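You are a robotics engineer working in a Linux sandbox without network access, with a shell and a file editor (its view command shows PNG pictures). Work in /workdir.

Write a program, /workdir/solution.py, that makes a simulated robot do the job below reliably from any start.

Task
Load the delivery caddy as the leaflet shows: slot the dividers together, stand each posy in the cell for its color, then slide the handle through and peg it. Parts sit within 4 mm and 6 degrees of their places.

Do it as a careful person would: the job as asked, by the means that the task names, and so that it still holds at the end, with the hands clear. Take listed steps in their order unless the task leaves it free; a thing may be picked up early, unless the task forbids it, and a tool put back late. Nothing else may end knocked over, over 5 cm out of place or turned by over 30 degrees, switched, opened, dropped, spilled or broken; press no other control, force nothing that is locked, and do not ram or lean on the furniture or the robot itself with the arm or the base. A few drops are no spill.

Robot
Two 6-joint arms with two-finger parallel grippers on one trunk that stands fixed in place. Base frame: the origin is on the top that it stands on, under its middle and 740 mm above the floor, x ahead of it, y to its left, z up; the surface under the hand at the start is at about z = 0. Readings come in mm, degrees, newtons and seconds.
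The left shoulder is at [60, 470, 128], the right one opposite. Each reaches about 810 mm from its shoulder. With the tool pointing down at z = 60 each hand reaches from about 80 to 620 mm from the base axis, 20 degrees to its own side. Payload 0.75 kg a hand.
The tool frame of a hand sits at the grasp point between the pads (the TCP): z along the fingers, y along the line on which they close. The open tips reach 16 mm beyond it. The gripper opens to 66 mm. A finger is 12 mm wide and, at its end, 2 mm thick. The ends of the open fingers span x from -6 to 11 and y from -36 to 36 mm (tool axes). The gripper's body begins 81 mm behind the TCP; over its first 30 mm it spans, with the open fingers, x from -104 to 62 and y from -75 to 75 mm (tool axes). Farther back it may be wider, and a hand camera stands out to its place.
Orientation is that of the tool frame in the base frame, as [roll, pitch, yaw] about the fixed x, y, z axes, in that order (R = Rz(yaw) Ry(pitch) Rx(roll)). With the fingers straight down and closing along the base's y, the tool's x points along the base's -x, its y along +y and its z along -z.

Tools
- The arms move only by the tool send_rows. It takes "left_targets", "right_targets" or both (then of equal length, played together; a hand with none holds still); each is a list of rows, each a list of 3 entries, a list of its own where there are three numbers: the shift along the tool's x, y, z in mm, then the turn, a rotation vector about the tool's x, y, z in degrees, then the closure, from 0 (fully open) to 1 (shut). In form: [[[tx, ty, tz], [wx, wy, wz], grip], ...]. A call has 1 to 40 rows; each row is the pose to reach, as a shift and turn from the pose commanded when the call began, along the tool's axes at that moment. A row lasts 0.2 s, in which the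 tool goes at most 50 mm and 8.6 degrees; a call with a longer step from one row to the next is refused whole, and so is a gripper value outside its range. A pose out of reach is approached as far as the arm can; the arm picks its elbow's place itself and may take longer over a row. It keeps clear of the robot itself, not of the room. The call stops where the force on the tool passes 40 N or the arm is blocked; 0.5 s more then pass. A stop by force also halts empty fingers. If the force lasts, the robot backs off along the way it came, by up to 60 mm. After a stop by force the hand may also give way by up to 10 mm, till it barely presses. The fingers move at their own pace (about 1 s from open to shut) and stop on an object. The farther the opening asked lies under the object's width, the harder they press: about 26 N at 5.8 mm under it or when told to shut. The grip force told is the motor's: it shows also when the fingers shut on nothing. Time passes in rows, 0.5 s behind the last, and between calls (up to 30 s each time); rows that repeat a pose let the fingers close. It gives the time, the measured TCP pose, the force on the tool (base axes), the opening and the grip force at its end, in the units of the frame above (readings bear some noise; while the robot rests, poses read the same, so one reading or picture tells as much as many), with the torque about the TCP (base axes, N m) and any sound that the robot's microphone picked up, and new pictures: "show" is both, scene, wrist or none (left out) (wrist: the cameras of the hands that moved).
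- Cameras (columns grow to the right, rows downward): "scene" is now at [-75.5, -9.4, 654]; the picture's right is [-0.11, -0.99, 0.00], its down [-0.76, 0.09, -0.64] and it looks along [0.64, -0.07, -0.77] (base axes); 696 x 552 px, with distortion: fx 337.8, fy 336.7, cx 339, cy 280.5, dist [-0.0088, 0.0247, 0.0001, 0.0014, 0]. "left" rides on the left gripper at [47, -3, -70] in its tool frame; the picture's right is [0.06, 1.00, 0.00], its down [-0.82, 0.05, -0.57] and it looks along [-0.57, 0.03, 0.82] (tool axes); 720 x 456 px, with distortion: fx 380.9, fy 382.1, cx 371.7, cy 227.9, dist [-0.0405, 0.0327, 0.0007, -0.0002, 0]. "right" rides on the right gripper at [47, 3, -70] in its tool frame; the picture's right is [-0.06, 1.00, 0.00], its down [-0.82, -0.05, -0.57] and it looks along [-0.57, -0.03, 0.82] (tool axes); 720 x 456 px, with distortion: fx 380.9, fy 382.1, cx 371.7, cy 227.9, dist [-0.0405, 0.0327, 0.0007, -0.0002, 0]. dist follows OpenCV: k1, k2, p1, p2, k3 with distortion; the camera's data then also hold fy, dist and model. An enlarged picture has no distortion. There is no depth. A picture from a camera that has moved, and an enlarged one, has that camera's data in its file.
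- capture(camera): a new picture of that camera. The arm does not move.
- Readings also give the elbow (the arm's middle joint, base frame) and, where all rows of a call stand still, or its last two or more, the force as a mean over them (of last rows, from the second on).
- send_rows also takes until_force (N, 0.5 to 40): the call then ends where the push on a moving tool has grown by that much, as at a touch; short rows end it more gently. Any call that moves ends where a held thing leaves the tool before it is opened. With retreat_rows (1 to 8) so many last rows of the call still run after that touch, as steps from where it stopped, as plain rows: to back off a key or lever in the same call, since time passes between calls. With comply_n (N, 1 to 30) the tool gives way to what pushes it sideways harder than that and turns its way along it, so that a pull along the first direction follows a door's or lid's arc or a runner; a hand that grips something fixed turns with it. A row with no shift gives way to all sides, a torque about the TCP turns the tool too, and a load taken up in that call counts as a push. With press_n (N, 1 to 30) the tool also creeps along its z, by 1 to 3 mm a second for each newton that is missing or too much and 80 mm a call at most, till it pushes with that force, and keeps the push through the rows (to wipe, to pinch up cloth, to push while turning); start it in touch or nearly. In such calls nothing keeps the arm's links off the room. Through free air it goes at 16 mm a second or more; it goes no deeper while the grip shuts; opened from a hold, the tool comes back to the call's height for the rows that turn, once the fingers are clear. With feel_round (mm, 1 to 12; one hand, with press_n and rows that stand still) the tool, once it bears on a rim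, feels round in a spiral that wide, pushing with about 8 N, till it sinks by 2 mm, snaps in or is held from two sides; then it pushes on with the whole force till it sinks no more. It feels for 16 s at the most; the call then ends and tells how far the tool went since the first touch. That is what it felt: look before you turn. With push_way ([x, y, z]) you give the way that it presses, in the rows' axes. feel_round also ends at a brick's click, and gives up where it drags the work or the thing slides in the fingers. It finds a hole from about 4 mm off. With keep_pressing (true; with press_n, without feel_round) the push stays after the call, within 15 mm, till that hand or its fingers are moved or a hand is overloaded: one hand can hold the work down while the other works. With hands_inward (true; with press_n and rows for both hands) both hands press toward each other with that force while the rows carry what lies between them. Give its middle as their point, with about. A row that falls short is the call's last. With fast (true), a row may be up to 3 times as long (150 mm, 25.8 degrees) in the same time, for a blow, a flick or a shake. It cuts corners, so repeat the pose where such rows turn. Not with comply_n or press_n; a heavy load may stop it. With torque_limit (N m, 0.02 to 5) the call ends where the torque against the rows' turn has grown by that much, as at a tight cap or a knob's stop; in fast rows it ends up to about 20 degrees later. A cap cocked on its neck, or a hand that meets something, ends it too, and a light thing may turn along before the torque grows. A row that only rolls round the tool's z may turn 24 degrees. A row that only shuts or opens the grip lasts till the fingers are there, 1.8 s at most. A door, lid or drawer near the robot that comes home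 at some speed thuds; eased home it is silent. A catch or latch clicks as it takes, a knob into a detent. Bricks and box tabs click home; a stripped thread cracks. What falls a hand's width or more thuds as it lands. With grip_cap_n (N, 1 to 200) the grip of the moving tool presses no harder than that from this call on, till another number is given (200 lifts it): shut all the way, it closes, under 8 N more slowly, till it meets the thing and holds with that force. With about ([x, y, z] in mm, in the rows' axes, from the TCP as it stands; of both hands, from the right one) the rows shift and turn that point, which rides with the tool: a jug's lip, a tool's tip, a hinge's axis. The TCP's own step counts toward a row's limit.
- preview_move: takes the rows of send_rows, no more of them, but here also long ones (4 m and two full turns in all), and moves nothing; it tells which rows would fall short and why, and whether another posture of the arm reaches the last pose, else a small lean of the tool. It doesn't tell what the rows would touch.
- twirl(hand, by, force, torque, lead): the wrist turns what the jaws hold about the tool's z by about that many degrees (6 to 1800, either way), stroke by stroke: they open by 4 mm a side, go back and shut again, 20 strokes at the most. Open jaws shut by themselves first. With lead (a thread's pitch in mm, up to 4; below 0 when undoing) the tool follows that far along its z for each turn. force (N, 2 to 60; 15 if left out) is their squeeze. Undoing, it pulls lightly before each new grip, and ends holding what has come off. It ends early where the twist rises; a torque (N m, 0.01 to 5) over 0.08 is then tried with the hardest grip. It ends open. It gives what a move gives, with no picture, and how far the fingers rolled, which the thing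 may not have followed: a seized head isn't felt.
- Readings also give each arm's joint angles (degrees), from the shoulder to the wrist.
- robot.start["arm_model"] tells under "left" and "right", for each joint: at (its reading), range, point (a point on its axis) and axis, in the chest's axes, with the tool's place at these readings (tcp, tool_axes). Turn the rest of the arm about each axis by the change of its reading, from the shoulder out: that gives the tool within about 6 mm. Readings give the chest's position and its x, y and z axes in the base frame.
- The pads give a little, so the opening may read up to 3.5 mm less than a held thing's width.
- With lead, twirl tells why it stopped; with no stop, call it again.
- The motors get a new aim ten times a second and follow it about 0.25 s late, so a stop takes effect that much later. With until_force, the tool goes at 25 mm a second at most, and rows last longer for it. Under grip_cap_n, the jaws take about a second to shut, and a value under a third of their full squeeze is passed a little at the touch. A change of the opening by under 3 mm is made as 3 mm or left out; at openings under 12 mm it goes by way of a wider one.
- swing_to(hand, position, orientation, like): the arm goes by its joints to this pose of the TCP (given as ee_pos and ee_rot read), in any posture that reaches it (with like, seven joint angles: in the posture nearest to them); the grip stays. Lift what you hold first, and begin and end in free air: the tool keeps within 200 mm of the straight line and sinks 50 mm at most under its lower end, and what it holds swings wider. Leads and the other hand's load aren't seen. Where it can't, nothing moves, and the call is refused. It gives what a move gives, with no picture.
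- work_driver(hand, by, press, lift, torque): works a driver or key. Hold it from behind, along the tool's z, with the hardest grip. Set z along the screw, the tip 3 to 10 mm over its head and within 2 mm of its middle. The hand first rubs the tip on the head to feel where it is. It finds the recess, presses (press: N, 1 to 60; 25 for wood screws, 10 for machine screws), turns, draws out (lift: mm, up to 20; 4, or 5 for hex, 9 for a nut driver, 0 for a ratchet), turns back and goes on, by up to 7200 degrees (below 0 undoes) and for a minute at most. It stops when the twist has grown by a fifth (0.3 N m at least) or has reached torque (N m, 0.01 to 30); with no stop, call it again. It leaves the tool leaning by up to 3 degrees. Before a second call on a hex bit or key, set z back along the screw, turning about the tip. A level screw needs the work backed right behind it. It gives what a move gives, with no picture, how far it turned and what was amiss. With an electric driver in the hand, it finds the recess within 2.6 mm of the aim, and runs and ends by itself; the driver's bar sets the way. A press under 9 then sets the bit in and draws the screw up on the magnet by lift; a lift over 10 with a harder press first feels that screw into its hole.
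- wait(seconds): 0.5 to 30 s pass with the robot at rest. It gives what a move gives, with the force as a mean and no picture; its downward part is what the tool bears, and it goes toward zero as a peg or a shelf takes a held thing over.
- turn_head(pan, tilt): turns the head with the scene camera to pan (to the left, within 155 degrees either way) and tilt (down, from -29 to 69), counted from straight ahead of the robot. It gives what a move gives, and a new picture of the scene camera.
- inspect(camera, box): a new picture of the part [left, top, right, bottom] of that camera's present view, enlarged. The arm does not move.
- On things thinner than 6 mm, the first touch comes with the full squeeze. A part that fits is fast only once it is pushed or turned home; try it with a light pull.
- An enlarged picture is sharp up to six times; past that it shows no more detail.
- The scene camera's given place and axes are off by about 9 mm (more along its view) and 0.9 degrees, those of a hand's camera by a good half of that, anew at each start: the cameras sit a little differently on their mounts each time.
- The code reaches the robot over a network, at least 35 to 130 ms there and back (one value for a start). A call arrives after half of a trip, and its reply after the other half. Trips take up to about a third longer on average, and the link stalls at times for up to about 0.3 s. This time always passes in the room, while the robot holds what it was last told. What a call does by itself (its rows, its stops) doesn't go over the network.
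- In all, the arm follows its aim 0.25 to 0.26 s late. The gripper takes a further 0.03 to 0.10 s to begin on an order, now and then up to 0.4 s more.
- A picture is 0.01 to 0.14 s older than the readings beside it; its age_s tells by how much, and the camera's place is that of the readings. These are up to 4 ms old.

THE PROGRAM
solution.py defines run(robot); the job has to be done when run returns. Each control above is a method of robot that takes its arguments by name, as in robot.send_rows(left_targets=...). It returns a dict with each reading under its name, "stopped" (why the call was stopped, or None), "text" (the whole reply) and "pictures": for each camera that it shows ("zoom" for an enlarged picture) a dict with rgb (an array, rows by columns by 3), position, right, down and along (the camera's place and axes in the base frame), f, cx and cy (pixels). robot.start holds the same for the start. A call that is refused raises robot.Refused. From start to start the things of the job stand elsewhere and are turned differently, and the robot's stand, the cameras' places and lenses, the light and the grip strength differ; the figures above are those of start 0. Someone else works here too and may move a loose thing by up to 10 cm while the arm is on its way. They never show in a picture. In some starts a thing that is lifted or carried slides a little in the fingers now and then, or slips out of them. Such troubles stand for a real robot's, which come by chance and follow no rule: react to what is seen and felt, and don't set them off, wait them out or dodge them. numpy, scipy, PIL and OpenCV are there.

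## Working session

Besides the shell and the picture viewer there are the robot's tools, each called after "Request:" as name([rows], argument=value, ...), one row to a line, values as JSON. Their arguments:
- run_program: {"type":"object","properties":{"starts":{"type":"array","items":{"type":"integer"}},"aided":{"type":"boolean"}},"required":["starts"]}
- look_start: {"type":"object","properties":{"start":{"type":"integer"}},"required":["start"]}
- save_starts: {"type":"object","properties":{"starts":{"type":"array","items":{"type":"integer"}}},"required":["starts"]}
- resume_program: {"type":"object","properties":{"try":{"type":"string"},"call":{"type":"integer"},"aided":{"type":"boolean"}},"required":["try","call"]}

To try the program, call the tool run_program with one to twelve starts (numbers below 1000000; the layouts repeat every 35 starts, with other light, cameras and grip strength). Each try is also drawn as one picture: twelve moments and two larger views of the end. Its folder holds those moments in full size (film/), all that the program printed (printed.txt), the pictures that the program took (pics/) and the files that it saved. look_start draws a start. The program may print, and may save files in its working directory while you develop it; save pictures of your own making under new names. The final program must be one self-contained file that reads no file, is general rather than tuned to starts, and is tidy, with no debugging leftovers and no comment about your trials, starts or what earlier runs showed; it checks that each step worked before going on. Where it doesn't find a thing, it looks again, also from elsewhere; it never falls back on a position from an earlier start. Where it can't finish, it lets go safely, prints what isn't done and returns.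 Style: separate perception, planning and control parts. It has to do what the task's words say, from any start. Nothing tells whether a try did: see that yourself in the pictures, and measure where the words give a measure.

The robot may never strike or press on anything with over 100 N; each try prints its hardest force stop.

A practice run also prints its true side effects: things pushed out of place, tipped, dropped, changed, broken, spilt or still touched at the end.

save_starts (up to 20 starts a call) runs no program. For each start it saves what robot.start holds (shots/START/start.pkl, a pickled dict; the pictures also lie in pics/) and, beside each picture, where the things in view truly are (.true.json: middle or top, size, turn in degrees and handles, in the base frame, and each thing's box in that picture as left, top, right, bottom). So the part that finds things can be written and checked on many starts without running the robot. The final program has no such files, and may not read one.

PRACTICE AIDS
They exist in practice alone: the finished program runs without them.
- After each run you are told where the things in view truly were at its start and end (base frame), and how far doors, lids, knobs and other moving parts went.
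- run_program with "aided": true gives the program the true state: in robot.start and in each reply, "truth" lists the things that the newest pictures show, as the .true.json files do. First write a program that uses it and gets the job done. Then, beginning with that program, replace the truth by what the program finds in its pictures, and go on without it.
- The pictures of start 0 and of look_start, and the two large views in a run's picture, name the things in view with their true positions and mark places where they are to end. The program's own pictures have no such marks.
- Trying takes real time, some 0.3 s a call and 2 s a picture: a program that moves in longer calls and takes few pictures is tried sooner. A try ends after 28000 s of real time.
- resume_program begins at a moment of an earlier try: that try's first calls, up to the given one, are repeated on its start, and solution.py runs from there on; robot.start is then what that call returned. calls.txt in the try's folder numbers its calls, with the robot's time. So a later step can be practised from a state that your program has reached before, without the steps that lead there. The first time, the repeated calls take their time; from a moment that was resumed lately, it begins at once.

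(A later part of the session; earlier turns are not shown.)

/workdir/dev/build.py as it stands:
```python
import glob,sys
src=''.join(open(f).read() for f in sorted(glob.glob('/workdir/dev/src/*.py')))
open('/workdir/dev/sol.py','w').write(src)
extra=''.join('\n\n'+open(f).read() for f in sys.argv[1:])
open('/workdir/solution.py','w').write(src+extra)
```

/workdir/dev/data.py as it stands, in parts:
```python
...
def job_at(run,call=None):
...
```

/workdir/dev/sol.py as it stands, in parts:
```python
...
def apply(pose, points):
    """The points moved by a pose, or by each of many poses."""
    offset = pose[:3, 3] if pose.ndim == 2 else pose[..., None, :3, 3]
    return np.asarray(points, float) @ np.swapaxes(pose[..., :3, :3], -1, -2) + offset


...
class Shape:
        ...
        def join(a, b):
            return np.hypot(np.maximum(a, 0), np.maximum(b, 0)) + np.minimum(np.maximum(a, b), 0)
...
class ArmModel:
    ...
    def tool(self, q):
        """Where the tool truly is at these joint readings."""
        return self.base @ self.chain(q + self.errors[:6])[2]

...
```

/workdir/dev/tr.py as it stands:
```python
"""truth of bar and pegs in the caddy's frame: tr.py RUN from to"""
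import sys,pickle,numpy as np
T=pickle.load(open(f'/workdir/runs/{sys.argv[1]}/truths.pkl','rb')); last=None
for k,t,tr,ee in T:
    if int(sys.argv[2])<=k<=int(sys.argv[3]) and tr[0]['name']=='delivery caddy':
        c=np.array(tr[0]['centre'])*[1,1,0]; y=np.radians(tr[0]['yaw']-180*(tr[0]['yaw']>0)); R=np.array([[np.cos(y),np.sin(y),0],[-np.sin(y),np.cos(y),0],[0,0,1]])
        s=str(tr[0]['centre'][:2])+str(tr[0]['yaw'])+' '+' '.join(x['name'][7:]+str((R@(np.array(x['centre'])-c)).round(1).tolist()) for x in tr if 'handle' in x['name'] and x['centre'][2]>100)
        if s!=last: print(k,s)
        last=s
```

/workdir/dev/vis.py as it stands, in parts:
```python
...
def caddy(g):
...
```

```bash
cd /workdir/dev; python3 tr.py 030_start425 515 575; sed -n 524,536p ../runs/030_start425/calls.txt | tr '\n' ';'; grep -A16 "call 551" ../runs/030_start425/out.txt | tail -15 | cut -c1-120; cat > u6.py <<'EOF'
from data import *
job=job_at('030_start425',520); arm=job.rig.arms['right']; C=job.scene.caddy.pose
L=[l for l in pickle.load(open('/workdir/runs/030_start425/log.pkl','rb')) if l[-1]=='bar']
hold=job_at('030_start425',545).rig.arms['right'].hold
for h,q0,load,wander,path,q1,learn,_ in L[:22]:
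    a,b=(inv(C)@arm.model.tool(q)@hold for q in (np.atleast_2d(path)[-1],q1)); s=-np.sign(a[0,0])
    print(len(path),learn,'aim',a[:3,3].round(1),'hand',apply(b,-s*153*X).round(1),'tip',apply(b,s*168*X).round(1),q1.round(0))
EOF
python3 u6.py
```

```text
515 [321.0, 147.0]-89.0 bar[326.1, 3.3, 151.0]
516 [321.0, 147.0]-89.0 bar[326.1, 4.3, 153.0]
517 [321.0, 147.0]-89.0 bar[310.1, 3.6, 152.0]
518 [321.0, 147.0]-89.0 bar[292.1, 3.9, 151.0]
519 [321.0, 147.0]-89.0 bar[281.1, 3.1, 151.0]
523 [321.0, 147.0]-89.0 bar[281.1, 3.1, 152.0]
524 [321.0, 147.0]-89.0 bar[202.1, 2.5, 152.0]
525 [321.0, 147.0]-89.0 bar[133.0, 1.7, 152.0]
526 [321.0, 147.0]-89.0 bar[62.0, 0.9, 152.0]
530 [321.0, 147.0]-89.0 bar[60.0, 1.0, 153.0]
531 [321.0, 147.0]-89.0 bar[47.0, 1.2, 151.0]
532 [321.0, 147.0]-89.0 bar[48.0, 1.2, 151.0]
533 [323.0, 150.0]-88.0 bar[42.1, 1.5, 149.0]
534 [323.0, 150.0]-88.0 bar[41.1, 1.6, 149.0]
535 [324.0, 151.0]-87.0 bar[42.0, -0.2, 149.0]
536 [324.0, 151.0]-87.0 bar[54.2, 2.2, 150.0]
537 [324.0, 151.0]-87.0 bar[66.2, 1.5, 150.0]
538 [324.0, 151.0]-87.0 bar[137.1, -2.2, 151.0]
539 [324.0, 151.0]-87.0 bar[205.0, -4.7, 152.0]
540 [324.0, 151.0]-87.0 bar[285.0, -7.9, 152.0]
541 [324.0, 151.0]-87.0 bar[297.0, -8.6, 150.0]
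542 [324.0, 151.0]-87.0 bar[314.9, -9.5, 151.0]
543 [324.0, 151.0]-87.0 bar[330.9, -10.3, 151.0]
544 [324.0, 151.0]-87.0 bar[331.0, -9.3, 151.0]
545 [324.0, 151.0]-87.0 bar[330.9, -10.3, 151.0]
548 [324.0, 151.0]-87.0 bar[331.9, -10.4, 151.0]
555 [324.0, 151.0]-87.0 bar[327.4, -1.1, 152.0]
556 [324.0, 151.0]-87.0 bar[327.4, -1.1, 151.0]
559 [324.0, 151.0]-87.0 bar[326.3, -2.1, 150.0]
560 [324.0, 151.0]-87.0 bar[309.4, -0.2, 153.0]
561 [324.0, 151.0]-87.0 bar[308.3, -2.1, 154.0]
562 [324.0, 151.0]-87.0 bar[311.3, -2.3, 149.0]
563 [324.0, 151.0]-87.0 bar[308.3, -2.1, 153.0]
564 [324.0, 151.0]-87.0 bar[309.3, -2.2, 152.0]
565 [324.0, 151.0]-87.0 bar[294.3, -2.4, 153.0]
566 [324.0, 151.0]-87.0 bar[281.3, -1.7, 152.0]
570 [324.0, 151.0]-87.0 bar[280.2, -2.7, 151.0]
571 [324.0, 151.0]-87.0 bar[202.2, -0.6, 152.0]
572 [324.0, 151.0]-87.0 bar[132.1, -1.9, 151.0]
573 [324.0, 151.0]-87.0 bar[63.1, -0.3, 151.0]
574 [324.0, 151.0]-87.0 bar[62.1, -0.2, 151.0]
524 746.5 s send_rows;525 748.9 s send_rows;526 751.6 s send_rows;527 751.7 s inspect;528 751.9 s inspect;529 752.0 s inspect;530 753.6 s send_rows;531 754.6 s send_rows;532 755.6 s send_rows;533 756.8 s send_rows;534 760.8 s send_rows;535 764.9 s send_rows;536 765.9 s send_rows;   find bar q0.93 n874 d [ 0.6  0.5 -0.1  0.7 -0.1  0.7]  o 89
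  plan bar [ 327. -182.  151.] 0.5 Insert right  (0.0s) call 554
   find bar q0.93 n858 d [-0.2 -0.6 -0.2  0.   0.1 -0.2]  o 90
   stage [-0.6  0.5  0.4 -0.2  0.2  0. ] F [-3.4, -0.7, -2.5] o 17.5
   stage [-1.6  0.5  2.   0.1 -0.1 -0. ] F [-4.3, -1.4, -1.8] o 17.5
   find bar q0.92 n805 d [-0.5 -0.3  0.2 -0.1  0.3 -0. ]  o 91
   stage [ 0.   0.3 -1.   0.2  0.1 -0.2] F [5.9, 1.7, 1.1] o 17.5
   stage [-1.9 -1.2  0.4 -0.3  0.2 -0.1] F [-4.3, -4.0, -1.0] o 17.5
   stage [-1.2 -0.3 -0.3 -0.1  0.2 -0. ] F [-3.3, -3.9, -1.8] o 17.5
   find bar q0.92 n768 d [ 0.7  0.2  0.7 -0.6 -0.  -0. ]  o 92
   stage [ 1.7 -1.2  0.1 -0.4 -0.1  0. ] F [0.0, 0.7, 1.1] o 17.5
   stage [ 1.1 -0.5  0.1 -0.  -0.1 -0.1] F [-2.8, -2.9, -2.5] o 17.5
   stage [-0.   0.5 -0.   0.   0.2  0.1] F [-3.6, -6.6, -2.4] o 17.5
   find bar q0.99 n755 d [-0.1  0.5 -0.5  0.   0.1 -0. ]  o 93
   stage [-0.6 -0.1 -1.  -0.1  0.1  0. ] F [5.0, 7.3, -0.1] o 17.5
3 True aim [  39.7 -122.4   45. ] hand [ 193.6 -130.5   43.5] tip [-126.9 -112.5   42.4] [ 70.  15. 107.   7.  44. -21.]
30 True aim [325.3   0.6 153.1] hand [479.    0.2 150.6] tip [158.   -0.1 152.3] [ 17. -12. 117.  17.  70. -78.]
1 True aim [326.1  -0.5 151.7] hand [479.5   0.7 153. ] tip [158.5   0.4 152.9] [ 17. -12. 117.  17.  71. -78.]
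3 True aim [309.1  -0.5 151.7] hand [462.7   0.  152.7] tip [141.7  -0.3 151.8] [ 20. -11. 116.  16.  71. -75.]
3 False aim [292.1  -0.5 151.7] hand [445.5   0.8 151.4] tip [124.5  -0.2 150.5] [ 23.  -9. 115.  16.  70. -72.]
2 False aim [280.1  -0.5 151.7] hand [434.    0.6 151.4] tip [113.   -0.1 150.5] [ 25.  -9. 114.  16.  69. -70.]
1 False aim [280.7  -0.5 151.6] hand [433.5   0.8 152.1] tip [112.5  -0.2 150.9] [ 25.  -9. 114.  16.  69. -70.]
10 False aim [200.7  -0.6 151.6] hand [354.7   1.4 152.6] tip [ 33.7  -0.2 150.9] [ 37.  -1. 105.  14.  67. -57.]
9 False aim [130.7  -0.6 151.6] hand [286.4   0.4 152.2] tip [-34.6   0.1 150.1] [ 46.   7.  95.  13.  68. -48.]
10 False aim [ 60.7  -0.6 151.6] hand [215.1   0.1 153.2] tip [-105.9    0.5  151.8] [ 52.  17.  81.  11.  71. -40.]
1 False aim [ 60.1   0.1 152. ] hand [213.4   0.2 153. ] tip [-107.6    0.5  152.8] [ 52.  17.  81.  11.  70. -40.]
2 True aim [ 47.1   0.1 152. ] hand [200.1   0.9 152. ] tip [-120.9    0.7  150. ] [ 53.  19.  78.  11.  71. -39.]
1 True aim [ 47.1   0.1 152. ] hand [200.6  -0.4 152. ] tip [-120.4   -0.1  151.3] [ 53.  19.  78.  11.  71. -39.]
3 False aim [ 30.1   0.1 152. ] hand [191.8   5.5 153. ] tip [-129.2    5.7  148.3] [ 54.  21.  75.  10.  73. -38.]
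17 False aim [ 30.1   0.1 152. ] hand [190.8   5.8 153.4] tip [-130.1    6.9  148.2] [ 54.  21.  74.  10.  73. -38.]
17 False aim [ 30.1   0.1 152. ] hand [190.    5.3 153. ] tip [-131.     7.5  147.8] [ 54.  21.  74.  10.  73. -37.]
2 False aim [ 47.6  -0.2 151.6] hand [202.2   2.9 152.9] tip [-118.7    9.6  152.2] [ 53.  19.  78.  10.  71. -38.]
1 False aim [ 60.4   0.4 152.9] hand [214.9   2.5 153.1] tip [-106.     8.1  152.4] [ 52.  17.  81.  11.  70. -39.]
6 False aim [133.4   0.2 151.2] hand [285.5   0.7 153.2] tip [-35.4   4.2 151.9] [ 46.   7.  95.  12.  68. -47.]
6 False aim [201.7   0.6 151.8] hand [353.7   0.6 153.7] tip [ 32.7   1.3 152.1] [ 38.  -2. 105.  14.  67. -56.]
7 False aim [280.5   0.3 151.5] hand [433.3   0.3 152. ] tip [112.3   0.6 151.2] [ 25.  -9. 114.  16.  69. -69.]
2 False aim [292.5   0.3 151. ] hand [445.6   0.2 149.9] tip [124.6   0.8 148.9] [ 23. -10. 115.  16.  69. -71.]
```

```bash
cd /workdir/dev; cat > u7.py <<'EOF'
from data import *
rows=[]
for f in sorted(glob.glob('/workdir/runs/029*/log.pkl')+glob.glob('/workdir/runs/030*/log.pkl')+glob.glob('/workdir/runs/028*/log.pkl')):
    run=f.split('/')[3]; S,_=pickle.load(open(f.replace('log','states'),'rb'))
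    k=max(k for k,d in S.items() if any(a['held']==3 for a in d['arms'])); job=job_at(run,k); arm=next(a for a in job.arms if a.held); C=job.scene.caddy.pose; out=[]
    for h,q0,load,wander,path,q1,learn,_ in [l for l in pickle.load(open(f,'rb')) if l[-1]=='bar']:
        a,b=(inv(C)@arm.model.tool(q)@arm.hold for q in (np.atleast_2d(path)[-1],q1)); s=-np.sign(inv(arm.hold)[0,3])
        x=abs(a[0,3])
        if a[2,3]>140 and 22<x<140 and (len(path)>1 or 40<x<52): out.append(f'{x:.0f}:'+str((apply(b,s*168*X)-apply(a,s*168*X))[1:].round(1).tolist()))
    print(run[9:],arm.hand[0],' '.join(out[:7]))
EOF
python3 u7.py
```

```text
421 l 130:[0.1, -1.1] 60:[-0.1, -1.1] 47:[0.4, -2.1] 47:[-0.4, -0.1] 30:[-0.7, 0.2]
425 r 132:[1.1, -1.2] 62:[-0.3, -0.8] 49:[-0.2, 0.1] 32:[0.1, 1.1]
426 l 130:[0.5, 0.3] 60:[-0.8, -0.5] 47:[-1.0, -0.4] 30:[-0.7, 0.6]
429 l 130:[0.2, 0.8] 60:[-0.1, -0.2] 47:[-1.2, 0.5] 30:[-0.9, 0.3]
425 l 131:[0.8, 0.1] 61:[1.2, -0.6] 48:[1.4, 0.8] 31:[0.2, 0.5]
429 l 130:[-0.4, 0.9] 60:[-1.3, -0.3] 47:[-1.5, -0.3] 47:[1.2, -0.4] 30:[0.8, 1.4]
47 l 131:[0.8, -1.4] 61:[-0.4, -1.1] 48:[-1.7, -0.8] 48:[-1.2, -0.5] 31:[-0.8, -1.0]
49 l 132:[-0.1, -2.9] 62:[-0.7, -2.9] 48:[-1.3, -1.0] 31:[-0.2, -0.5]
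52 l 131:[-0.7, -0.5] 61:[-0.5, -0.6] 48:[-1.1, -1.5] 31:[0.9, -1.1]
55 l 130:[-0.8, -0.5] 60:[-0.7, -2.0] 47:[-1.1, -0.4] 30:[-1.3, 0.4]
58 l 130:[-0.6, 1.0] 60:[-1.8, 0.9] 47:[-1.4, 1.1] 30:[0.3, 1.0]
60 l 131:[-1.7, -1.0] 61:[-1.4, -0.4] 48:[-0.0, -0.1] 31:[-1.1, 0.0]
62 l 130:[-2.1, -1.2] 60:[0.5, -2.0] 48:[-1.8, -1.2] 48:[-0.8, 0.2] 31:[-0.8, -1.1]
64 l 130:[-0.5, 0.8] 60:[-0.9, -0.9] 48:[-0.4, 0.1] 31:[-1.2, 0.2]
66 r 130:[0.3, -1.8] 60:[-0.7, -1.4] 47:[-0.6, -0.7] 30:[0.7, 0.8]
69 l 130:[-1.2, -0.6] 60:[-1.8, -1.5] 47:[0.2, 0.6] 30:[0.1, -0.0]
1000 r 131:[-0.4, -1.7] 61:[0.2, -0.3] 47:[-0.1, 0.8] 30:[0.4, 0.1]
1001 l 130:[-0.1, -0.5] 60:[-0.7, -0.2] 47:[-0.3, -1.2] 30:[0.2, 0.3]
1002 l 131:[0.4, -2.2] 61:[-0.1, -2.1] 48:[-0.9, -0.6] 31:[0.7, -0.8]
1003 l 131:[0.7, 0.6] 61:[-0.6, -0.6] 47:[0.3, 0.2] 30:[0.3, -0.1]
1004 l 131:[-0.7, -0.2] 61:[0.0, -0.2] 48:[-0.9, 0.5] 31:[1.3, 0.6]
1005 l 130:[-1.5, -2.9] 60:[-1.7, -3.2] 47:[-0.0, -1.7] 30:[-0.6, -1.2]
1006 l 131:[-1.0, -0.4] 61:[0.1, -0.9] 48:[-0.0, -1.0] 31:[-0.7, -0.9]
1007 l 131:[0.0, -0.7] 61:[0.2, -0.6] 48:[-0.2, -1.1] 31:[-0.8, -0.9]
1008 l 131:[0.5, -2.7] 61:[-0.3, -2.2] 48:[-1.8, -1.2] 31:[0.9, -1.2]
1009 r 131:[1.0, -1.5] 61:[0.0, -1.6] 48:[0.4, -1.8] 48:[-0.7, -0.5] 31:[-0.8, 1.0]
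1010 l 131:[0.6, 0.4] 61:[1.0, -1.0] 48:[0.1, -0.5] 31:[0.6, -0.4]
425 r 135:[1.0, -1.1] 65:[1.5, 0.6] 51:[0.7, -2.0] 51:[-0.1, -0.7] 34:[5.5, -3.7] 34:[6.7, -3.7] 34:[7.4, -4.1]
```

```bash
cd /workdir/dev; python3 build.py; cd ..; cp solution.py dev/v2_clean.py; md5sum solution.py; python3 -c "import solution"; diff dev/v1_clean.py solution.py; ls runs | sed 's/.*start//' | sort -n | uniq | tail -14 | tr '\n' ' '
```

```text
07a6a38d53f1bcf59708aee1a450d4b2  solution.py
928c928,929
<                 if fit.merit > looks.quality and fit.share > 0.4 and match > 0.35:
---
>                 leeway = 0.35 * max(0, match - 0.65) if colour else 0   # a rose's colour makes up for faint edges
>                 if fit.merit + leeway > looks.quality and fit.share > 0.4 and match > 0.35:
938a940,943
> class Unseen(Setback):
>     """The cameras do not make out a thing in the fingers."""
> 
> 
1079,1080c1084,1085
<         spin = 5 if isinstance(thing.shape, TurnedShape) else 1
<         if not self.find(views, thing, (3, 3, 1, 0.3, 0.3, spin)):
---
>         spin, expected = 5 if isinstance(thing.shape, TurnedShape) else 1, thing.position
>         if not self.find(views, thing, (3, 3, 1, 0.3, 0.3, spin)) or norm(thing.position - expected) > 15:
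1106c1111
<         views = self.caddy_views([arm.held])
---
>         views = [] if self.caddy.pose is None else self.caddy_views([arm.held])
1108,1109c1113,1114
<         if not self.find(views, arm.held, (2, 1.5, 2, 1.5, 3, 1), arm.pose @ shift(PAD_X, 0, 9), tries):
<             raise Astray(f"the {arm.held} is not made out in the fingers")
---
>         if not views or not self.find(views, arm.held, (2, 1.5, 2, 1.5, 3, 1), arm.pose @ shift(PAD_X, 0, 9), tries):
>             raise Unseen(f"the {arm.held} is not made out in the fingers")
1209,1210c1214,1216
<     return [[stage(x + side * 6, y, z + 46), stage(x, y, z + 31, tolerance=1.1), stage(x, y, z + 15, look=True),
<              stage(0, y, z)]]
---
>     # With its tip in the hole the peg draws the bar along, so that its head comes down clear of the post.
>     return [[stage(x + side * 6, y, z + 46), stage(x, y, z + 31, tolerance=1.1), stage(x, y, z + 17),
>              stage(side * 1.2, y, z + 17, look=True), stage(0, y, z)]]
1905c1911,1912
<         self.scene.check_in_hand(arm)
---
>         with suppress(Unseen):
>             self.scene.check_in_hand(arm)
2004a2012,2018
>     def candidates(self, step):
>         """The things to choose from for the step. One that is lodged above the table has to go first."""
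>         spare = self.spare(step)
>         lodged = [t for t in spare if t.taken_from is not None and t.corners[:, 2].min() > 5]
>         seat = (self.scene.caddy.pose @ step.seat)[:3, 3]
>         return sorted(lodged, key=lambda t: norm(t.position - seat))[:1] or spare
> 
2032c2046
<             self.make_move(step, self.rig.held() or self.spare(step))
---
>             self.make_move(step, self.rig.held() or self.candidates(step))
2054c2068
<         """Tries the action till it works, looking round after each setback."""
---
>         """Tries the action till it works, looking round after each setback; after three, with a fresh grip."""
2058a2073,2074
>                 if attempt == 3:
>                     self.put_back()
429 430 431 1000 1001 1002 1003 1004 1005 1006 1007 1008 1009 1010 
```

Request:
run_program(starts=[2007,2008,2009,2010,2011,2012,2013,2014,2015,2016,2017,2018])

```text
start 2007: the program ran to its end; ended at 796 s after 549 calls; force stops 0; side effects: none; picture: runs/031_start2007/film.png
truly, at the start (base frame, mm): delivery caddy middle [303.0, 1.0, 87.0], turned -103.0 degrees; long divider middle [376.0, 293.0, 28.0], turned -5.0 degrees; short divider middle [298.0, 264.0, 28.0], turned -5.0 degrees; short divider middle [448.0, 252.0, 28.0], turned -5.0 degrees; short divider middle [370.0, 222.0, 28.0], turned -5.0 degrees; table posy middle [108.0, -176.0, 62.0], turned 86.0 degrees; table posy middle [242.0, -212.0, 62.0], turned 44.0 degrees; table posy middle [372.0, -311.0, 62.0], turned 88.0 degrees; table posy middle [139.0, -291.0, 62.0], turned -45.0 degrees; table posy middle [279.0, -355.0, 62.0], turned 122.0 degrees; table posy middle [511.0, -301.0, 62.0], turned -145.0 degrees; table posy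 middle [485.0, -421.0, 62.0], turned 96.0 degrees; table posy middle [-1.0, -322.0, 62.0], turned 170.0 degrees; handle bar middle [179.0, -33.0, 9.0], turned -90.0 degrees; handle peg middle [124.0, 83.0, 8.0], turned -146.0 degrees; handle peg middle [125.0, 336.0, 8.0], turned -153.0 degrees
truly, at the end (base frame, mm): delivery caddy middle [304.0, 1.0, 87.0], turned -103.0 degrees; long divider middle [303.0, 1.0, 32.0], turned 77.0 degrees; short divider middle [289.0, -61.0, 32.0], turned -14.0 degrees; short divider middle [319.0, 62.0, 32.0], turned -13.0 degrees; short divider middle [304.0, 1.0, 32.0], turned -14.0 degrees; table posy middle [341.0, 24.0, 72.0], turned 123.0 degrees; table posy middle [328.0, -36.0, 72.0], turned 32.0 degrees; table posy middle [313.0, -99.0, 72.0], turned 85.0 degrees; table posy middle [356.0, 85.0, 72.0], turned -89.0 degrees; table posy middle [250.0, -83.0, 72.0], turned 129.0 degrees; table posy middle [296.0, 100.0, 72.0], turned -77.0 degrees; table posy middle [282.0, 39.0, 72.0], turned 163.0 degrees; table posy middle [266.0, -23.0, 72.0], turned -134.0 degrees; handle bar middle [304.0, -1.0, 151.0], turned -104.0 degrees; handle peg middle [339.0, 140.0, 157.0], turned 4.0 degrees; handle peg middle [270.0, -142.0, 157.0], turned 162.0 degrees
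The caddy is loaded.

start 2008: the program ran to its end; ended at 749 s after 562 calls; force stops 0; side effects: none; picture: runs/031_start2008/film.png
truly, at the start (base frame, mm): delivery caddy middle [341.0, 19.0, 87.0], turned -101.0 degrees; long divider middle [375.0, 351.0, 28.0], turned -2.0 degrees; short divider middle [299.0, 317.0, 28.0], turned -2.0 degrees; short divider middle [449.0, 312.0, 28.0], turned -2.0 degrees; short divider middle [373.0, 279.0, 28.0], turned -2.0 degrees; table posy middle [326.0, -282.0, 62.0], turned -96.0 degrees; table posy middle [79.0, 60.0, 62.0], turned -87.0 degrees; table posy middle [260.0, -198.0, 62.0], turned 162.0 degrees; table posy middle [522.0, -309.0, 62.0], turned 4.0 degrees; table posy middle [105.0, -69.0, 62.0], turned -153.0 degrees; table posy middle [411.0, -212.0, 62.0], turned -4.0 degrees; table posy middle [179.0, -200.0, 62.0], turned -174.0 degrees; table posy middle [150.0, -285.0, 62.0], turned -120.0 degrees; handle bar middle [188.0, 14.0, 9.0], turned -87.0 degrees; handle peg middle [247.0, 223.0, 8.0], turned 84.0 degrees; handle peg middle [78.0, 215.0, 8.0], turned -127.0 degrees
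truly, at the end (base frame, mm): delivery caddy middle [341.0, 19.0, 87.0], turned -101.0 degrees; long divider middle [341.0, 19.0, 32.0], turned 79.0 degrees; short divider middle [353.0, 81.0, 32.0], turned -11.0 degrees; short divider middle [342.0, 18.0, 32.0], turned -11.0 degrees; short divider middle [329.0, -44.0, 32.0], turned -11.0 degrees; table posy middle [377.0, 43.0, 72.0], turned -78.0 degrees; table posy middle [316.0, 56.0, 72.0], turned 2.0 degrees; table posy middle [305.0, -7.0, 72.0], turned -160.0 degrees; table posy middle [390.0, 106.0, 72.0], turned -27.0 degrees; table posy middle [293.0, -69.0, 72.0], turned -113.0 degrees; table posy middle [330.0, 118.0, 72.0], turned 33.0 degrees; table posy middle [368.0, -19.0, 72.0], turned -175.0 degrees; table posy middle [353.0, -80.0, 72.0], turned -152.0 degrees; handle bar middle [341.0, 17.0, 151.0], turned -101.0 degrees; handle peg middle [369.0, 160.0, 157.0], turned -10.0 degrees; handle peg middle [314.0, -126.0, 157.0], turned -175.0 degrees
The caddy is loaded.

start 2009: the program ran to its end; ended at 807 s after 579 calls; force stops 0; side effects: none; picture: runs/031_start2009/film.png
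truly, at the start (base frame, mm): delivery caddy middle [343.0, 122.0, 87.0], turned 95.0 degrees; long divider middle [413.0, 405.0, 28.0], turned 0.0 degrees; short divider middle [338.0, 369.0, 28.0], turned 0.0 degrees; short divider middle [488.0, 369.0, 28.0], turned 0.0 degrees; short divider middle [413.0, 333.0, 28.0], turned 0.0 degrees; table posy middle [442.0, -265.0, 62.0], turned -172.0 degrees; table posy middle [451.0, -70.0, 62.0], turned 104.0 degrees; table posy middle [539.0, -240.0, 62.0], turned 61.0 degrees; table posy middle [110.0, -62.0, 62.0], turned 69.0 degrees; table posy middle [174.0, -214.0, 62.0], turned 167.0 degrees; table posy middle [477.0, 25.0, 62.0], turned -3.0 degrees; table posy middle [437.0, -146.0, 62.0], turned 4.0 degrees; table posy middle [284.0, -111.0, 62.0], turned 20.0 degrees; handle bar middle [219.0, 103.0, 9.0], turned 91.0 degrees; handle peg middle [163.0, 316.0, 8.0], turned -137.0 degrees; handle peg middle [139.0, 217.0, 8.0], turned 10.0 degrees
truly, at the end (base frame, mm): delivery caddy middle [343.0, 122.0, 87.0], turned 95.0 degrees; long divider middle [342.0, 122.0, 32.0], turned -85.0 degrees; short divider middle [337.0, 186.0, 32.0], turned 5.0 degrees; short divider middle [348.0, 59.0, 32.0], turned 5.0 degrees; short divider middle [342.0, 122.0, 32.0], turned 5.0 degrees; table posy middle [304.0, 213.0, 72.0], turned -109.0 degrees; table posy middle [310.0, 153.0, 72.0], turned 76.0 degrees; table posy middle [314.0, 88.0, 72.0], turned 97.0 degrees; table posy middle [319.0, 25.0, 72.0], turned 135.0 degrees; table posy middle [366.0, 218.0, 72.0], turned -68.0 degrees; table posy middle [371.0, 155.0, 72.0], turned 80.0 degrees; table posy middle [377.0, 93.0, 72.0], turned 11.0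 degrees; table posy middle [381.0, 31.0, 72.0], turned -35.0 degrees; handle bar middle [343.0, 121.0, 151.0], turned 95.0 degrees; handle peg middle [355.0, -23.0, 157.0], turned -160.0 degrees; handle peg middle [331.0, 266.0, 157.0], turned -10.0 degrees
Setback: the white posy of the back row is not in its place.
The caddy is loaded.

start 2010: the program ran to its end; ended at 773 s after 563 calls; force stops 0; side effects: none; picture: runs/031_start2010/film.png
truly, at the start (base frame, mm): delivery caddy middle [341.0, 67.0, 87.0], turned -93.0 degrees; long divider middle [418.0, 340.0, 28.0], turned -1.0 degrees; short divider middle [343.0, 306.0, 28.0], turned -1.0 degrees; short divider middle [493.0, 303.0, 28.0], turned -1.0 degrees; short divider middle [417.0, 268.0, 28.0], turned -1.0 degrees; table posy middle [332.0, -257.0, 62.0], turned -43.0 degrees; table posy middle [48.0, -228.0, 62.0], turned 29.0 degrees; table posy middle [333.0, -165.0, 62.0], turned 46.0 degrees; table posy middle [190.0, -211.0, 62.0], turned 34.0 degrees; table posy middle [440.0, -309.0, 62.0], turned -174.0 degrees; table posy middle [470.0, -208.0, 62.0], turned -24.0 degrees; table posy middle [619.0, -261.0, 62.0], turned 44.0 degrees; table posy middle [192.0, -326.0, 62.0], turned -117.0 degrees; handle bar middle [144.0, 44.0, 9.0], turned -104.0 degrees; handle peg middle [481.0, 221.0, 8.0], turned -179.0 degrees; handle peg middle [244.0, 382.0, 8.0], turned -48.0 degrees
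truly, at the end (base frame, mm): delivery caddy middle [342.0, 67.0, 87.0], turned -93.0 degrees; long divider middle [342.0, 66.0, 32.0], turned -93.0 degrees; short divider middle [339.0, 3.0, 32.0], turned -3.0 degrees; short divider middle [343.0, 67.0, 32.0], turned -3.0 degrees; short divider middle [346.0, 130.0, 32.0], turned -3.0 degrees; table posy middle [375.0, 97.0, 72.0], turned -37.0 degrees; table posy middle [373.0, 33.0, 72.0], turned 156.0 degrees; table posy middle [368.0, -30.0, 72.0], turned 42.0 degrees; table posy middle [379.0, 158.0, 72.0], turned 152.0 degrees; table posy middle [306.0, -27.0, 72.0], turned -128.0 degrees; table posy middle [315.0, 163.0, 72.0], turned 32.0 degrees; table posy middle [312.0, 101.0, 72.0], turned 20.0 degrees; table posy middle [309.0, 38.0, 72.0], turned -81.0 degrees; handle bar middle [342.0, 65.0, 151.0], turned -93.0 degrees; handle peg middle [335.0, -80.0, 157.0], turned 162.0 degrees; handle peg middle [349.0, 211.0, 157.0], turned 0.0 degrees
The caddy is loaded.

start 2011: the program ran to its end; ended at 772 s after 568 calls; force stops 0; side effects: none; picture: runs/031_start2011/film.png
truly, at the start (base frame, mm): delivery caddy middle [390.0, 24.0, 87.0], turned 78.0 degrees; long divider middle [430.0, 363.0, 28.0], turned -6.0 degrees; short divider middle [352.0, 335.0, 28.0], turned -6.0 degrees; short divider middle [501.0, 319.0, 28.0], turned -6.0 degrees; short divider middle [423.0, 291.0, 28.0], turned -6.0 degrees; table posy middle [275.0, -354.0, 62.0], turned 19.0 degrees; table posy middle [402.0, -294.0, 62.0], turned -84.0 degrees; table posy middle [609.0, -279.0, 62.0], turned -125.0 degrees; table posy middle [305.0, -173.0, 62.0], turned -73.0 degrees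; table posy middle [399.0, -214.0, 62.0], turned -154.0 degrees; table posy middle [497.0, -236.0, 62.0], turned -86.0 degrees; table posy middle [44.0, -109.0, 62.0], turned -64.0 degrees; table posy middle [93.0, -256.0, 62.0], turned 103.0 degrees; handle bar middle [186.0, 61.0, 9.0], turned 86.0 degrees; handle peg middle [237.0, 349.0, 8.0], turned -172.0 degrees; handle peg middle [121.0, 224.0, 8.0], turned 96.0 degrees
truly, at the end (base frame, mm): delivery caddy middle [390.0, 24.0, 87.0], turned 78.0 degrees; long divider middle [390.0, 24.0, 32.0], turned -102.0 degrees; short divider middle [377.0, -38.0, 32.0], turned -12.0 degrees; short divider middle [403.0, 87.0, 32.0], turned -12.0 degrees; short divider middle [390.0, 25.0, 32.0], turned -12.0 degrees; table posy middle [427.0, 49.0, 72.0], turned -4.0 degrees; table posy middle [414.0, -11.0, 72.0], turned -87.0 degrees; table posy middle [353.0, 0.0, 72.0], turned -126.0 degrees; table posy middle [442.0, 110.0, 72.0], turned -93.0 degrees; table posy middle [340.0, -61.0, 72.0], turned 172.0 degrees; table posy middle [379.0, 124.0, 72.0], turned -87.0 degrees; table posy middle [367.0, 61.0, 72.0], turned -96.0 degrees; table posy middle [402.0, -73.0, 72.0], turned 81.0 degrees; handle bar middle [389.0, 23.0, 151.0], turned 78.0 degrees; handle peg middle [358.0, -119.0, 157.0], turned 162.0 degrees; handle peg middle [419.0, 166.0, 157.0], turned -12.0 degrees
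Setback: the bar is not where it was expected.
The caddy is loaded.

start 2012: the program ran to its end; ended at 788 s after 568 calls; force stops 0; side effects: none; picture: runs/031_start2012/film.png
truly, at the start (base frame, mm): delivery caddy middle [319.0, 1.0, 87.0], turned -87.0 degrees; long divider middle [350.0, 281.0, 28.0], turned 0.0 degrees; short divider middle [275.0, 245.0, 28.0], turned 0.0 degrees; short divider middle [425.0, 245.0, 28.0], turned 0.0 degrees; short divider middle [350.0, 209.0, 28.0], turned 0.0 degrees; table posy middle [227.0, -358.0, 62.0], turned -71.0 degrees; table posy middle [116.0, -9.0, 62.0], turned -96.0 degrees; table posy middle [405.0, -337.0, 62.0], turned 89.0 degrees; table posy middle [242.0, -186.0, 62.0], turned -176.0 degrees; table posy middle [115.0, -243.0, 62.0], turned 175.0 degrees; table posy middle [347.0, -204.0, 62.0], turned -51.0 degrees; table posy middle [131.0, -331.0, 62.0], turned -91.0 degrees; table posy middle [579.0, -295.0, 62.0], turned 42.0 degrees; handle bar middle [182.0, -33.0, 9.0], turned -88.0 degrees; handle peg middle [100.0, 310.0, 8.0], turned 168.0 degrees; handle peg middle [227.0, 332.0, 8.0], turned 6.0 degrees
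truly, at the end (base frame, mm): delivery caddy middle [319.0, -4.0, 87.0], turned -87.0 degrees; long divider middle [319.0, -4.0, 32.0], turned -87.0 degrees; short divider middle [322.0, -67.0, 32.0], turned 3.0 degrees; short divider middle [319.0, -3.0, 32.0], turned 3.0 degrees; short divider middle [316.0, 60.0, 32.0], turned 3.0 degrees; table posy middle [283.0, 90.0, 72.0], turned -127.0 degrees; table posy middle [353.0, -34.0, 72.0], turned -113.0 degrees; table posy middle [355.0, -97.0, 72.0], turned 62.0 degrees; table posy middle [346.0, 92.0, 72.0], turned -173.0 degrees; table posy middle [293.0, -100.0, 72.0], turned 129.0 degrees; table posy middle [350.0, 30.0, 72.0], turned -39.0 degrees; table posy middle [286.0, 26.0, 72.0], turned 131.0 degrees; table posy middle [289.0, -37.0, 72.0], turned 46.0 degrees; handle bar middle [320.0, -6.0, 151.0], turned -87.0 degrees; handle peg middle [326.0, -150.0, 157.0], turned 169.0 degrees; handle peg middle [312.0, 140.0, 157.0], turned 2.0 degrees
Setback: the bar does not go in.
The caddy is loaded.

start 2013: the program ran to its end; ended at 804 s after 593 calls; force stops 0; side effects: none; picture: runs/031_start2013/film.png
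truly, at the start (base frame, mm): delivery caddy middle [338.0, 60.0, 87.0], turned -89.0 degrees; long divider middle [400.0, 381.0, 28.0], turned 0.0 degrees; short divider middle [325.0, 345.0, 28.0], turned 0.0 degrees; short divider middle [475.0, 345.0, 28.0], turned 0.0 degrees; short divider middle [400.0, 309.0, 28.0], turned 0.0 degrees; table posy middle [268.0, -223.0, 62.0], turned -84.0 degrees; table posy middle [635.0, -230.0, 62.0], turned 167.0 degrees; table posy middle [107.0, -247.0, 62.0], turned -162.0 degrees; table posy middle [160.0, 145.0, 62.0], turned 33.0 degrees; table posy middle [303.0, -306.0, 62.0], turned -68.0 degrees; table posy middle [419.0, -225.0, 62.0], turned 56.0 degrees; table posy middle [525.0, -182.0, 62.0], turned 169.0 degrees; table posy middle [457.0, 5.0, 62.0], turned -5.0 degrees; handle bar middle [231.0, 77.0, 9.0], turned -90.0 degrees; handle peg middle [290.0, 268.0, 8.0], turned 128.0 degrees; handle peg middle [406.0, 443.0, 8.0], turned -51.0 degrees
truly, at the end (base frame, mm): delivery caddy middle [341.0, 58.0, 87.0], turned -90.0 degrees; long divider middle [341.0, 57.0, 32.0], turned -90.0 degrees; short divider middle [342.0, 121.0, 32.0], turned 0.0 degrees; short divider middle [341.0, 58.0, 32.0], turned 0.0 degrees; short divider middle [341.0, -6.0, 32.0], turned 0.0 degrees; table posy middle [373.0, 90.0, 72.0], turned -41.0 degrees; table posy middle [374.0, 26.0, 72.0], turned 145.0 degrees; table posy middle [375.0, -37.0, 72.0], turned -141.0 degrees; table posy middle [373.0, 152.0, 72.0], turned -6.0 degrees; table posy middle [310.0, -36.0, 72.0], turned -47.0 degrees; table posy middle [310.0, 153.0, 72.0], turned 119.0 degrees; table posy middle [310.0, 89.0, 72.0], turned -136.0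 degrees; table posy middle [310.0, 26.0, 72.0], turned -94.0 degrees; handle bar middle [341.0, 57.0, 151.0], turned -90.0 degrees; handle peg middle [341.0, -88.0, 157.0], turned -134.0 degrees; handle peg middle [342.0, 202.0, 157.0], turned 3.0 degrees
Setback: the bar does not go in.
The caddy is loaded.

start 2014: the program ran to its end; ended at 808 s after 568 calls; force stops 0; side effects: none; picture: runs/031_start2014/film.png
truly, at the start (base frame, mm): delivery caddy middle [354.0, 84.0, 87.0], turned -86.0 degrees; long divider middle [395.0, 382.0, 28.0], turned -6.0 degrees; short divider middle [316.0, 354.0, 28.0], turned -6.0 degrees; short divider middle [466.0, 338.0, 28.0], turned -6.0 degrees; short divider middle [387.0, 310.0, 28.0], turned -6.0 degrees; table posy middle [292.0, -288.0, 62.0], turned 90.0 degrees; table posy middle [347.0, -184.0, 62.0], turned 73.0 degrees; table posy middle [558.0, -324.0, 62.0], turned -147.0 degrees; table posy middle [111.0, -109.0, 62.0], turned -137.0 degrees; table posy middle [56.0, -214.0, 62.0], turned 81.0 degrees; table posy middle [374.0, -288.0, 62.0], turned -82.0 degrees; table posy middle [461.0, -181.0, 62.0], turned 152.0 degrees; table posy middle [170.0, -279.0, 62.0], turned -129.0 degrees; handle bar middle [225.0, -38.0, 9.0], turned -81.0 degrees; handle peg middle [141.0, 42.0, 8.0], turned -116.0 degrees; handle peg middle [125.0, 267.0, 8.0], turned -150.0 degrees
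truly, at the end (base frame, mm): delivery caddy middle [354.0, 84.0, 87.0], turned -86.0 degrees; long divider middle [354.0, 84.0, 32.0], turned -86.0 degrees; short divider middle [353.0, 85.0, 32.0], turned 4.0 degrees; short divider middle [350.0, 147.0, 32.0], turned 4.0 degrees; short divider middle [358.0, 21.0, 32.0], turned 4.0 degrees; table posy middle [383.0, 117.0, 72.0], turned 83.0 degrees; table posy middle [390.0, 56.0, 72.0], turned 117.0 degrees; table posy middle [325.0, 51.0, 72.0], turned -114.0 degrees; table posy middle [379.0, 181.0, 72.0], turned 167.0 degrees; table posy middle [330.0, -13.0, 72.0], turned 157.0 degrees; table posy middle [316.0, 176.0, 72.0], turned -11.0 degrees; table posy middle [320.0, 114.0, 72.0], turned -165.0 degrees; table posy middle [394.0, -8.0, 72.0], turned -56.0 degrees; handle bar middle [354.0, 84.0, 151.0], turned -86.0 degrees; handle peg middle [344.0, 229.0, 157.0], turned -6.0 degrees; handle peg middle [364.0, -61.0, 157.0], turned -161.0 degrees
The caddy is loaded.

start 2015: the program ran to its end; ended at 774 s after 560 calls; force stops 0; side effects: none; picture: runs/031_start2015/film.png
truly, at the start (base frame, mm): delivery caddy middle [384.0, 67.0, 87.0], turned -95.0 degrees; long divider middle [400.0, 364.0, 28.0], turned -12.0 degrees; short divider middle [320.0, 344.0, 28.0], turned -12.0 degrees; short divider middle [467.0, 314.0, 28.0], turned -12.0 degrees; short divider middle [386.0, 294.0, 28.0], turned -12.0 degrees; table posy middle [103.0, -124.0, 62.0], turned 124.0 degrees; table posy middle [449.0, -315.0, 62.0], turned 6.0 degrees; table posy middle [299.0, -348.0, 62.0], turned 87.0 degrees; table posy middle [100.0, 7.0, 62.0], turned -42.0 degrees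; table posy middle [299.0, -272.0, 62.0], turned -161.0 degrees; table posy middle [415.0, -231.0, 62.0], turned 103.0 degrees; table posy middle [33.0, -215.0, 62.0], turned 57.0 degrees; table posy middle [305.0, -176.0, 62.0], turned 36.0 degrees; handle bar middle [189.0, -49.0, 9.0], turned 84.0 degrees; handle peg middle [177.0, 179.0, 8.0], turned 169.0 degrees; handle peg middle [115.0, 185.0, 8.0], turned 80.0 degrees
truly, at the end (base frame, mm): delivery caddy middle [383.0, 67.0, 87.0], turned -95.0 degrees; long divider middle [383.0, 68.0, 32.0], turned -95.0 degrees; short divider middle [389.0, 132.0, 32.0], turned -5.0 degrees; short divider middle [384.0, 68.0, 32.0], turned -5.0 degrees; short divider middle [377.0, 4.0, 32.0], turned -5.0 degrees; table posy middle [416.0, 96.0, 72.0], turned 91.0 degrees; table posy middle [354.0, 101.0, 72.0], turned 111.0 degrees; table posy middle [349.0, 39.0, 72.0], turned 124.0 degrees; table posy middle [422.0, 159.0, 72.0], turned -126.0 degrees; table posy middle [343.0, -23.0, 72.0], turned -165.0 degrees; table posy middle [360.0, 164.0, 72.0], turned -171.0 degrees; table posy middle [413.0, 33.0, 72.0], turned -177.0 degrees; table posy middle [406.0, -30.0, 72.0], turned 23.0 degrees; handle bar middle [382.0, 66.0, 151.0], turned 85.0 degrees; handle peg middle [369.0, -78.0, 157.0], turned -110.0 degrees; handle peg middle [395.0, 211.0, 157.0], turned -4.0 degrees
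Setback: the peg is not where it was expected.
The caddy is loaded.

start 2016: the program ran to its end; ended at 743 s after 528 calls; force stops 0; side effects: none; picture: runs/031_start2016/film.png
truly, at the start (base frame, mm): delivery caddy middle [322.0, 14.0, 87.0], turned -91.0 degrees; long divider middle [400.0, 331.0, 28.0], turned 0.0 degrees; short divider middle [325.0, 295.0, 28.0], turned 0.0 degrees; short divider middle [475.0, 295.0, 28.0], turned 0.0 degrees; short divider middle [400.0, 259.0, 28.0], turned 0.0 degrees; table posy middle [421.0, -189.0, 62.0], turned 8.0 degrees; table posy middle [329.0, -233.0, 62.0], turned 18.0 degrees; table posy middle [574.0, -241.0, 62.0], turned 61.0 degrees; table posy middle [84.0, -118.0, 62.0], turned 48.0 degrees; table posy middle [452.0, 56.0, 62.0], turned 35.0 degrees; table posy middle [294.0, -334.0, 62.0], turned 56.0 degrees; table posy middle [224.0, -200.0, 62.0], turned 162.0 degrees; table posy middle [616.0, -338.0, 62.0], turned 81.0 degrees; handle bar middle [219.0, 36.0, 9.0], turned -89.0 degrees; handle peg middle [401.0, 399.0, 8.0], turned -15.0 degrees; handle peg middle [168.0, 20.0, 8.0], turned 1.0 degrees
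truly, at the end (base frame, mm): delivery caddy middle [322.0, 15.0, 87.0], turned -92.0 degrees; long divider middle [322.0, 15.0, 32.0], turned -92.0 degrees; short divider middle [320.0, -49.0, 32.0], turned -1.0 degrees; short divider middle [323.0, 78.0, 32.0], turned -2.0 degrees; short divider middle [321.0, 14.0, 32.0], turned -2.0 degrees; table posy middle [294.0, 111.0, 72.0], turned -23.0 degrees; table posy middle [353.0, -18.0, 72.0], turned 16.0 degrees; table posy middle [288.0, -15.0, 72.0], turned 70.0 degrees; table posy middle [287.0, -80.0, 72.0], turned 87.0 degrees; table posy middle [356.0, 109.0, 72.0], turned 64.0 degrees; table posy middle [354.0, 46.0, 72.0], turned 75.0 degrees; table posy middle [292.0, 46.0, 72.0], turned -160.0 degrees; table posy middle [350.0, -78.0, 72.0], turned 39.0 degrees; handle bar middle [322.0, 14.0, 151.0], turned -91.0 degrees; handle peg middle [318.0, -131.0, 157.0], turned -166.0 degrees; handle peg middle [325.0, 159.0, 157.0], turned -1.0 degrees
The caddy is loaded.

start 2017: the program ran to its end; ended at 816 s after 584 calls; force stops 0; side effects: none; picture: runs/031_start2017/film.png
truly, at the start (base frame, mm): delivery caddy middle [327.0, 20.0, 87.0], turned -92.0 degrees; long divider middle [408.0, 364.0, 28.0], turned 11.0 degrees; short divider middle [342.0, 314.0, 28.0], turned 11.0 degrees; short divider middle [489.0, 343.0, 28.0], turned 11.0 degrees; short divider middle [422.0, 294.0, 28.0], turned 11.0 degrees; table posy middle [531.0, -347.0, 62.0], turned 166.0 degrees; table posy middle [300.0, -231.0, 62.0], turned -98.0 degrees; table posy middle [569.0, -242.0, 62.0], turned 37.0 degrees; table posy middle [213.0, -189.0, 62.0], turned -97.0 degrees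; table posy middle [143.0, -95.0, 62.0], turned -172.0 degrees; table posy middle [470.0, 33.0, 62.0], turned -167.0 degrees; table posy middle [394.0, -192.0, 62.0], turned 67.0 degrees; table posy middle [354.0, -339.0, 62.0], turned -114.0 degrees; handle bar middle [214.0, 24.0, 9.0], turned -87.0 degrees; handle peg middle [255.0, 217.0, 8.0], turned 2.0 degrees; handle peg middle [457.0, 200.0, 8.0], turned 124.0 degrees
truly, at the end (base frame, mm): delivery caddy middle [327.0, 20.0, 87.0], turned -92.0 degrees; long divider middle [327.0, 20.0, 32.0], turned -92.0 degrees; short divider middle [325.0, -43.0, 32.0], turned -2.0 degrees; short divider middle [330.0, 83.0, 32.0], turned -2.0 degrees; short divider middle [327.0, 19.0, 32.0], turned -2.0 degrees; table posy middle [299.0, 117.0, 72.0], turned -104.0 degrees; table posy middle [357.0, -11.0, 72.0], turned 161.0 degrees; table posy middle [294.0, -10.0, 72.0], turned 45.0 degrees; table posy middle [294.0, -73.0, 72.0], turned -90.0 degrees; table posy middle [363.0, 114.0, 72.0], turned -130.0 degrees; table posy middle [361.0, 50.0, 72.0], turned -162.0 degrees; table posy middle [297.0, 52.0, 72.0], turned 85.0 degrees; table posy middle [356.0, -77.0, 72.0], turned -115.0 degrees; handle bar middle [327.0, 19.0, 151.0], turned -92.0 degrees; handle peg middle [333.0, 164.0, 157.0], turned 19.0 degrees; handle peg middle [321.0, -126.0, 157.0], turned 174.0 degrees
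The caddy is loaded.

start 2018: the program ran to its end; ended at 819 s after 595 calls; force stops 0; side effects: none; picture: runs/031_start2018/film.png
truly, at the start (base frame, mm): delivery caddy middle [333.0, 80.0, 87.0], turned -96.0 degrees; long divider middle [384.0, 420.0, 28.0], turned 2.0 degrees; short divider middle [310.0, 381.0, 28.0], turned 2.0 degrees; short divider middle [460.0, 387.0, 28.0], turned 2.0 degrees; short divider middle [387.0, 348.0, 28.0], turned 2.0 degrees; table posy middle [129.0, -39.0, 62.0], turned -17.0 degrees; table posy middle [316.0, -186.0, 62.0], turned 125.0 degrees; table posy middle [399.0, -232.0, 62.0], turned 3.0 degrees; table posy middle [478.0, -77.0, 62.0], turned -167.0 degrees; table posy middle [224.0, -197.0, 62.0], turned -64.0 degrees; table posy middle [509.0, -220.0, 62.0], turned -57.0 degrees; table posy middle [399.0, -147.0, 62.0], turned 89.0 degrees; table posy middle [75.0, -218.0, 62.0], turned 30.0 degrees; handle bar middle [201.0, 76.0, 9.0], turned -89.0 degrees; handle peg middle [137.0, 51.0, 8.0], turned 123.0 degrees; handle peg middle [145.0, 100.0, 8.0], turned -40.0 degrees
truly, at the end (base frame, mm): delivery caddy middle [332.0, 81.0, 87.0], turned -95.0 degrees; long divider middle [332.0, 81.0, 32.0], turned 85.0 degrees; short divider middle [332.0, 81.0, 32.0], turned -5.0 degrees; short divider middle [338.0, 144.0, 32.0], turned -5.0 degrees; short divider middle [327.0, 18.0, 32.0], turned -5.0 degrees; table posy middle [366.0, 110.0, 72.0], turned -32.0 degrees; table posy middle [360.0, 47.0, 72.0], turned 160.0 degrees; table posy middle [299.0, 53.0, 72.0], turned 48.0 degrees; table posy middle [292.0, -8.0, 72.0], turned -162.0 degrees; table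 posy middle [372.0, 171.0, 72.0], turned 50.0 degrees; table posy middle [308.0, 178.0, 72.0], turned 47.0 degrees; table posy middle [304.0, 114.0, 72.0], turned 123.0 degrees; table posy middle [353.0, -15.0, 72.0], turned 25.0 degrees; handle bar middle [331.0, 81.0, 151.0], turned -95.0 degrees; handle peg middle [318.0, -64.0, 157.0], turned 161.0 degrees; handle peg middle [345.0, 225.0, 157.0], turned -20.0 degrees
Setback: the long divider slipped out of the left hand.
The caddy is loaded.
```

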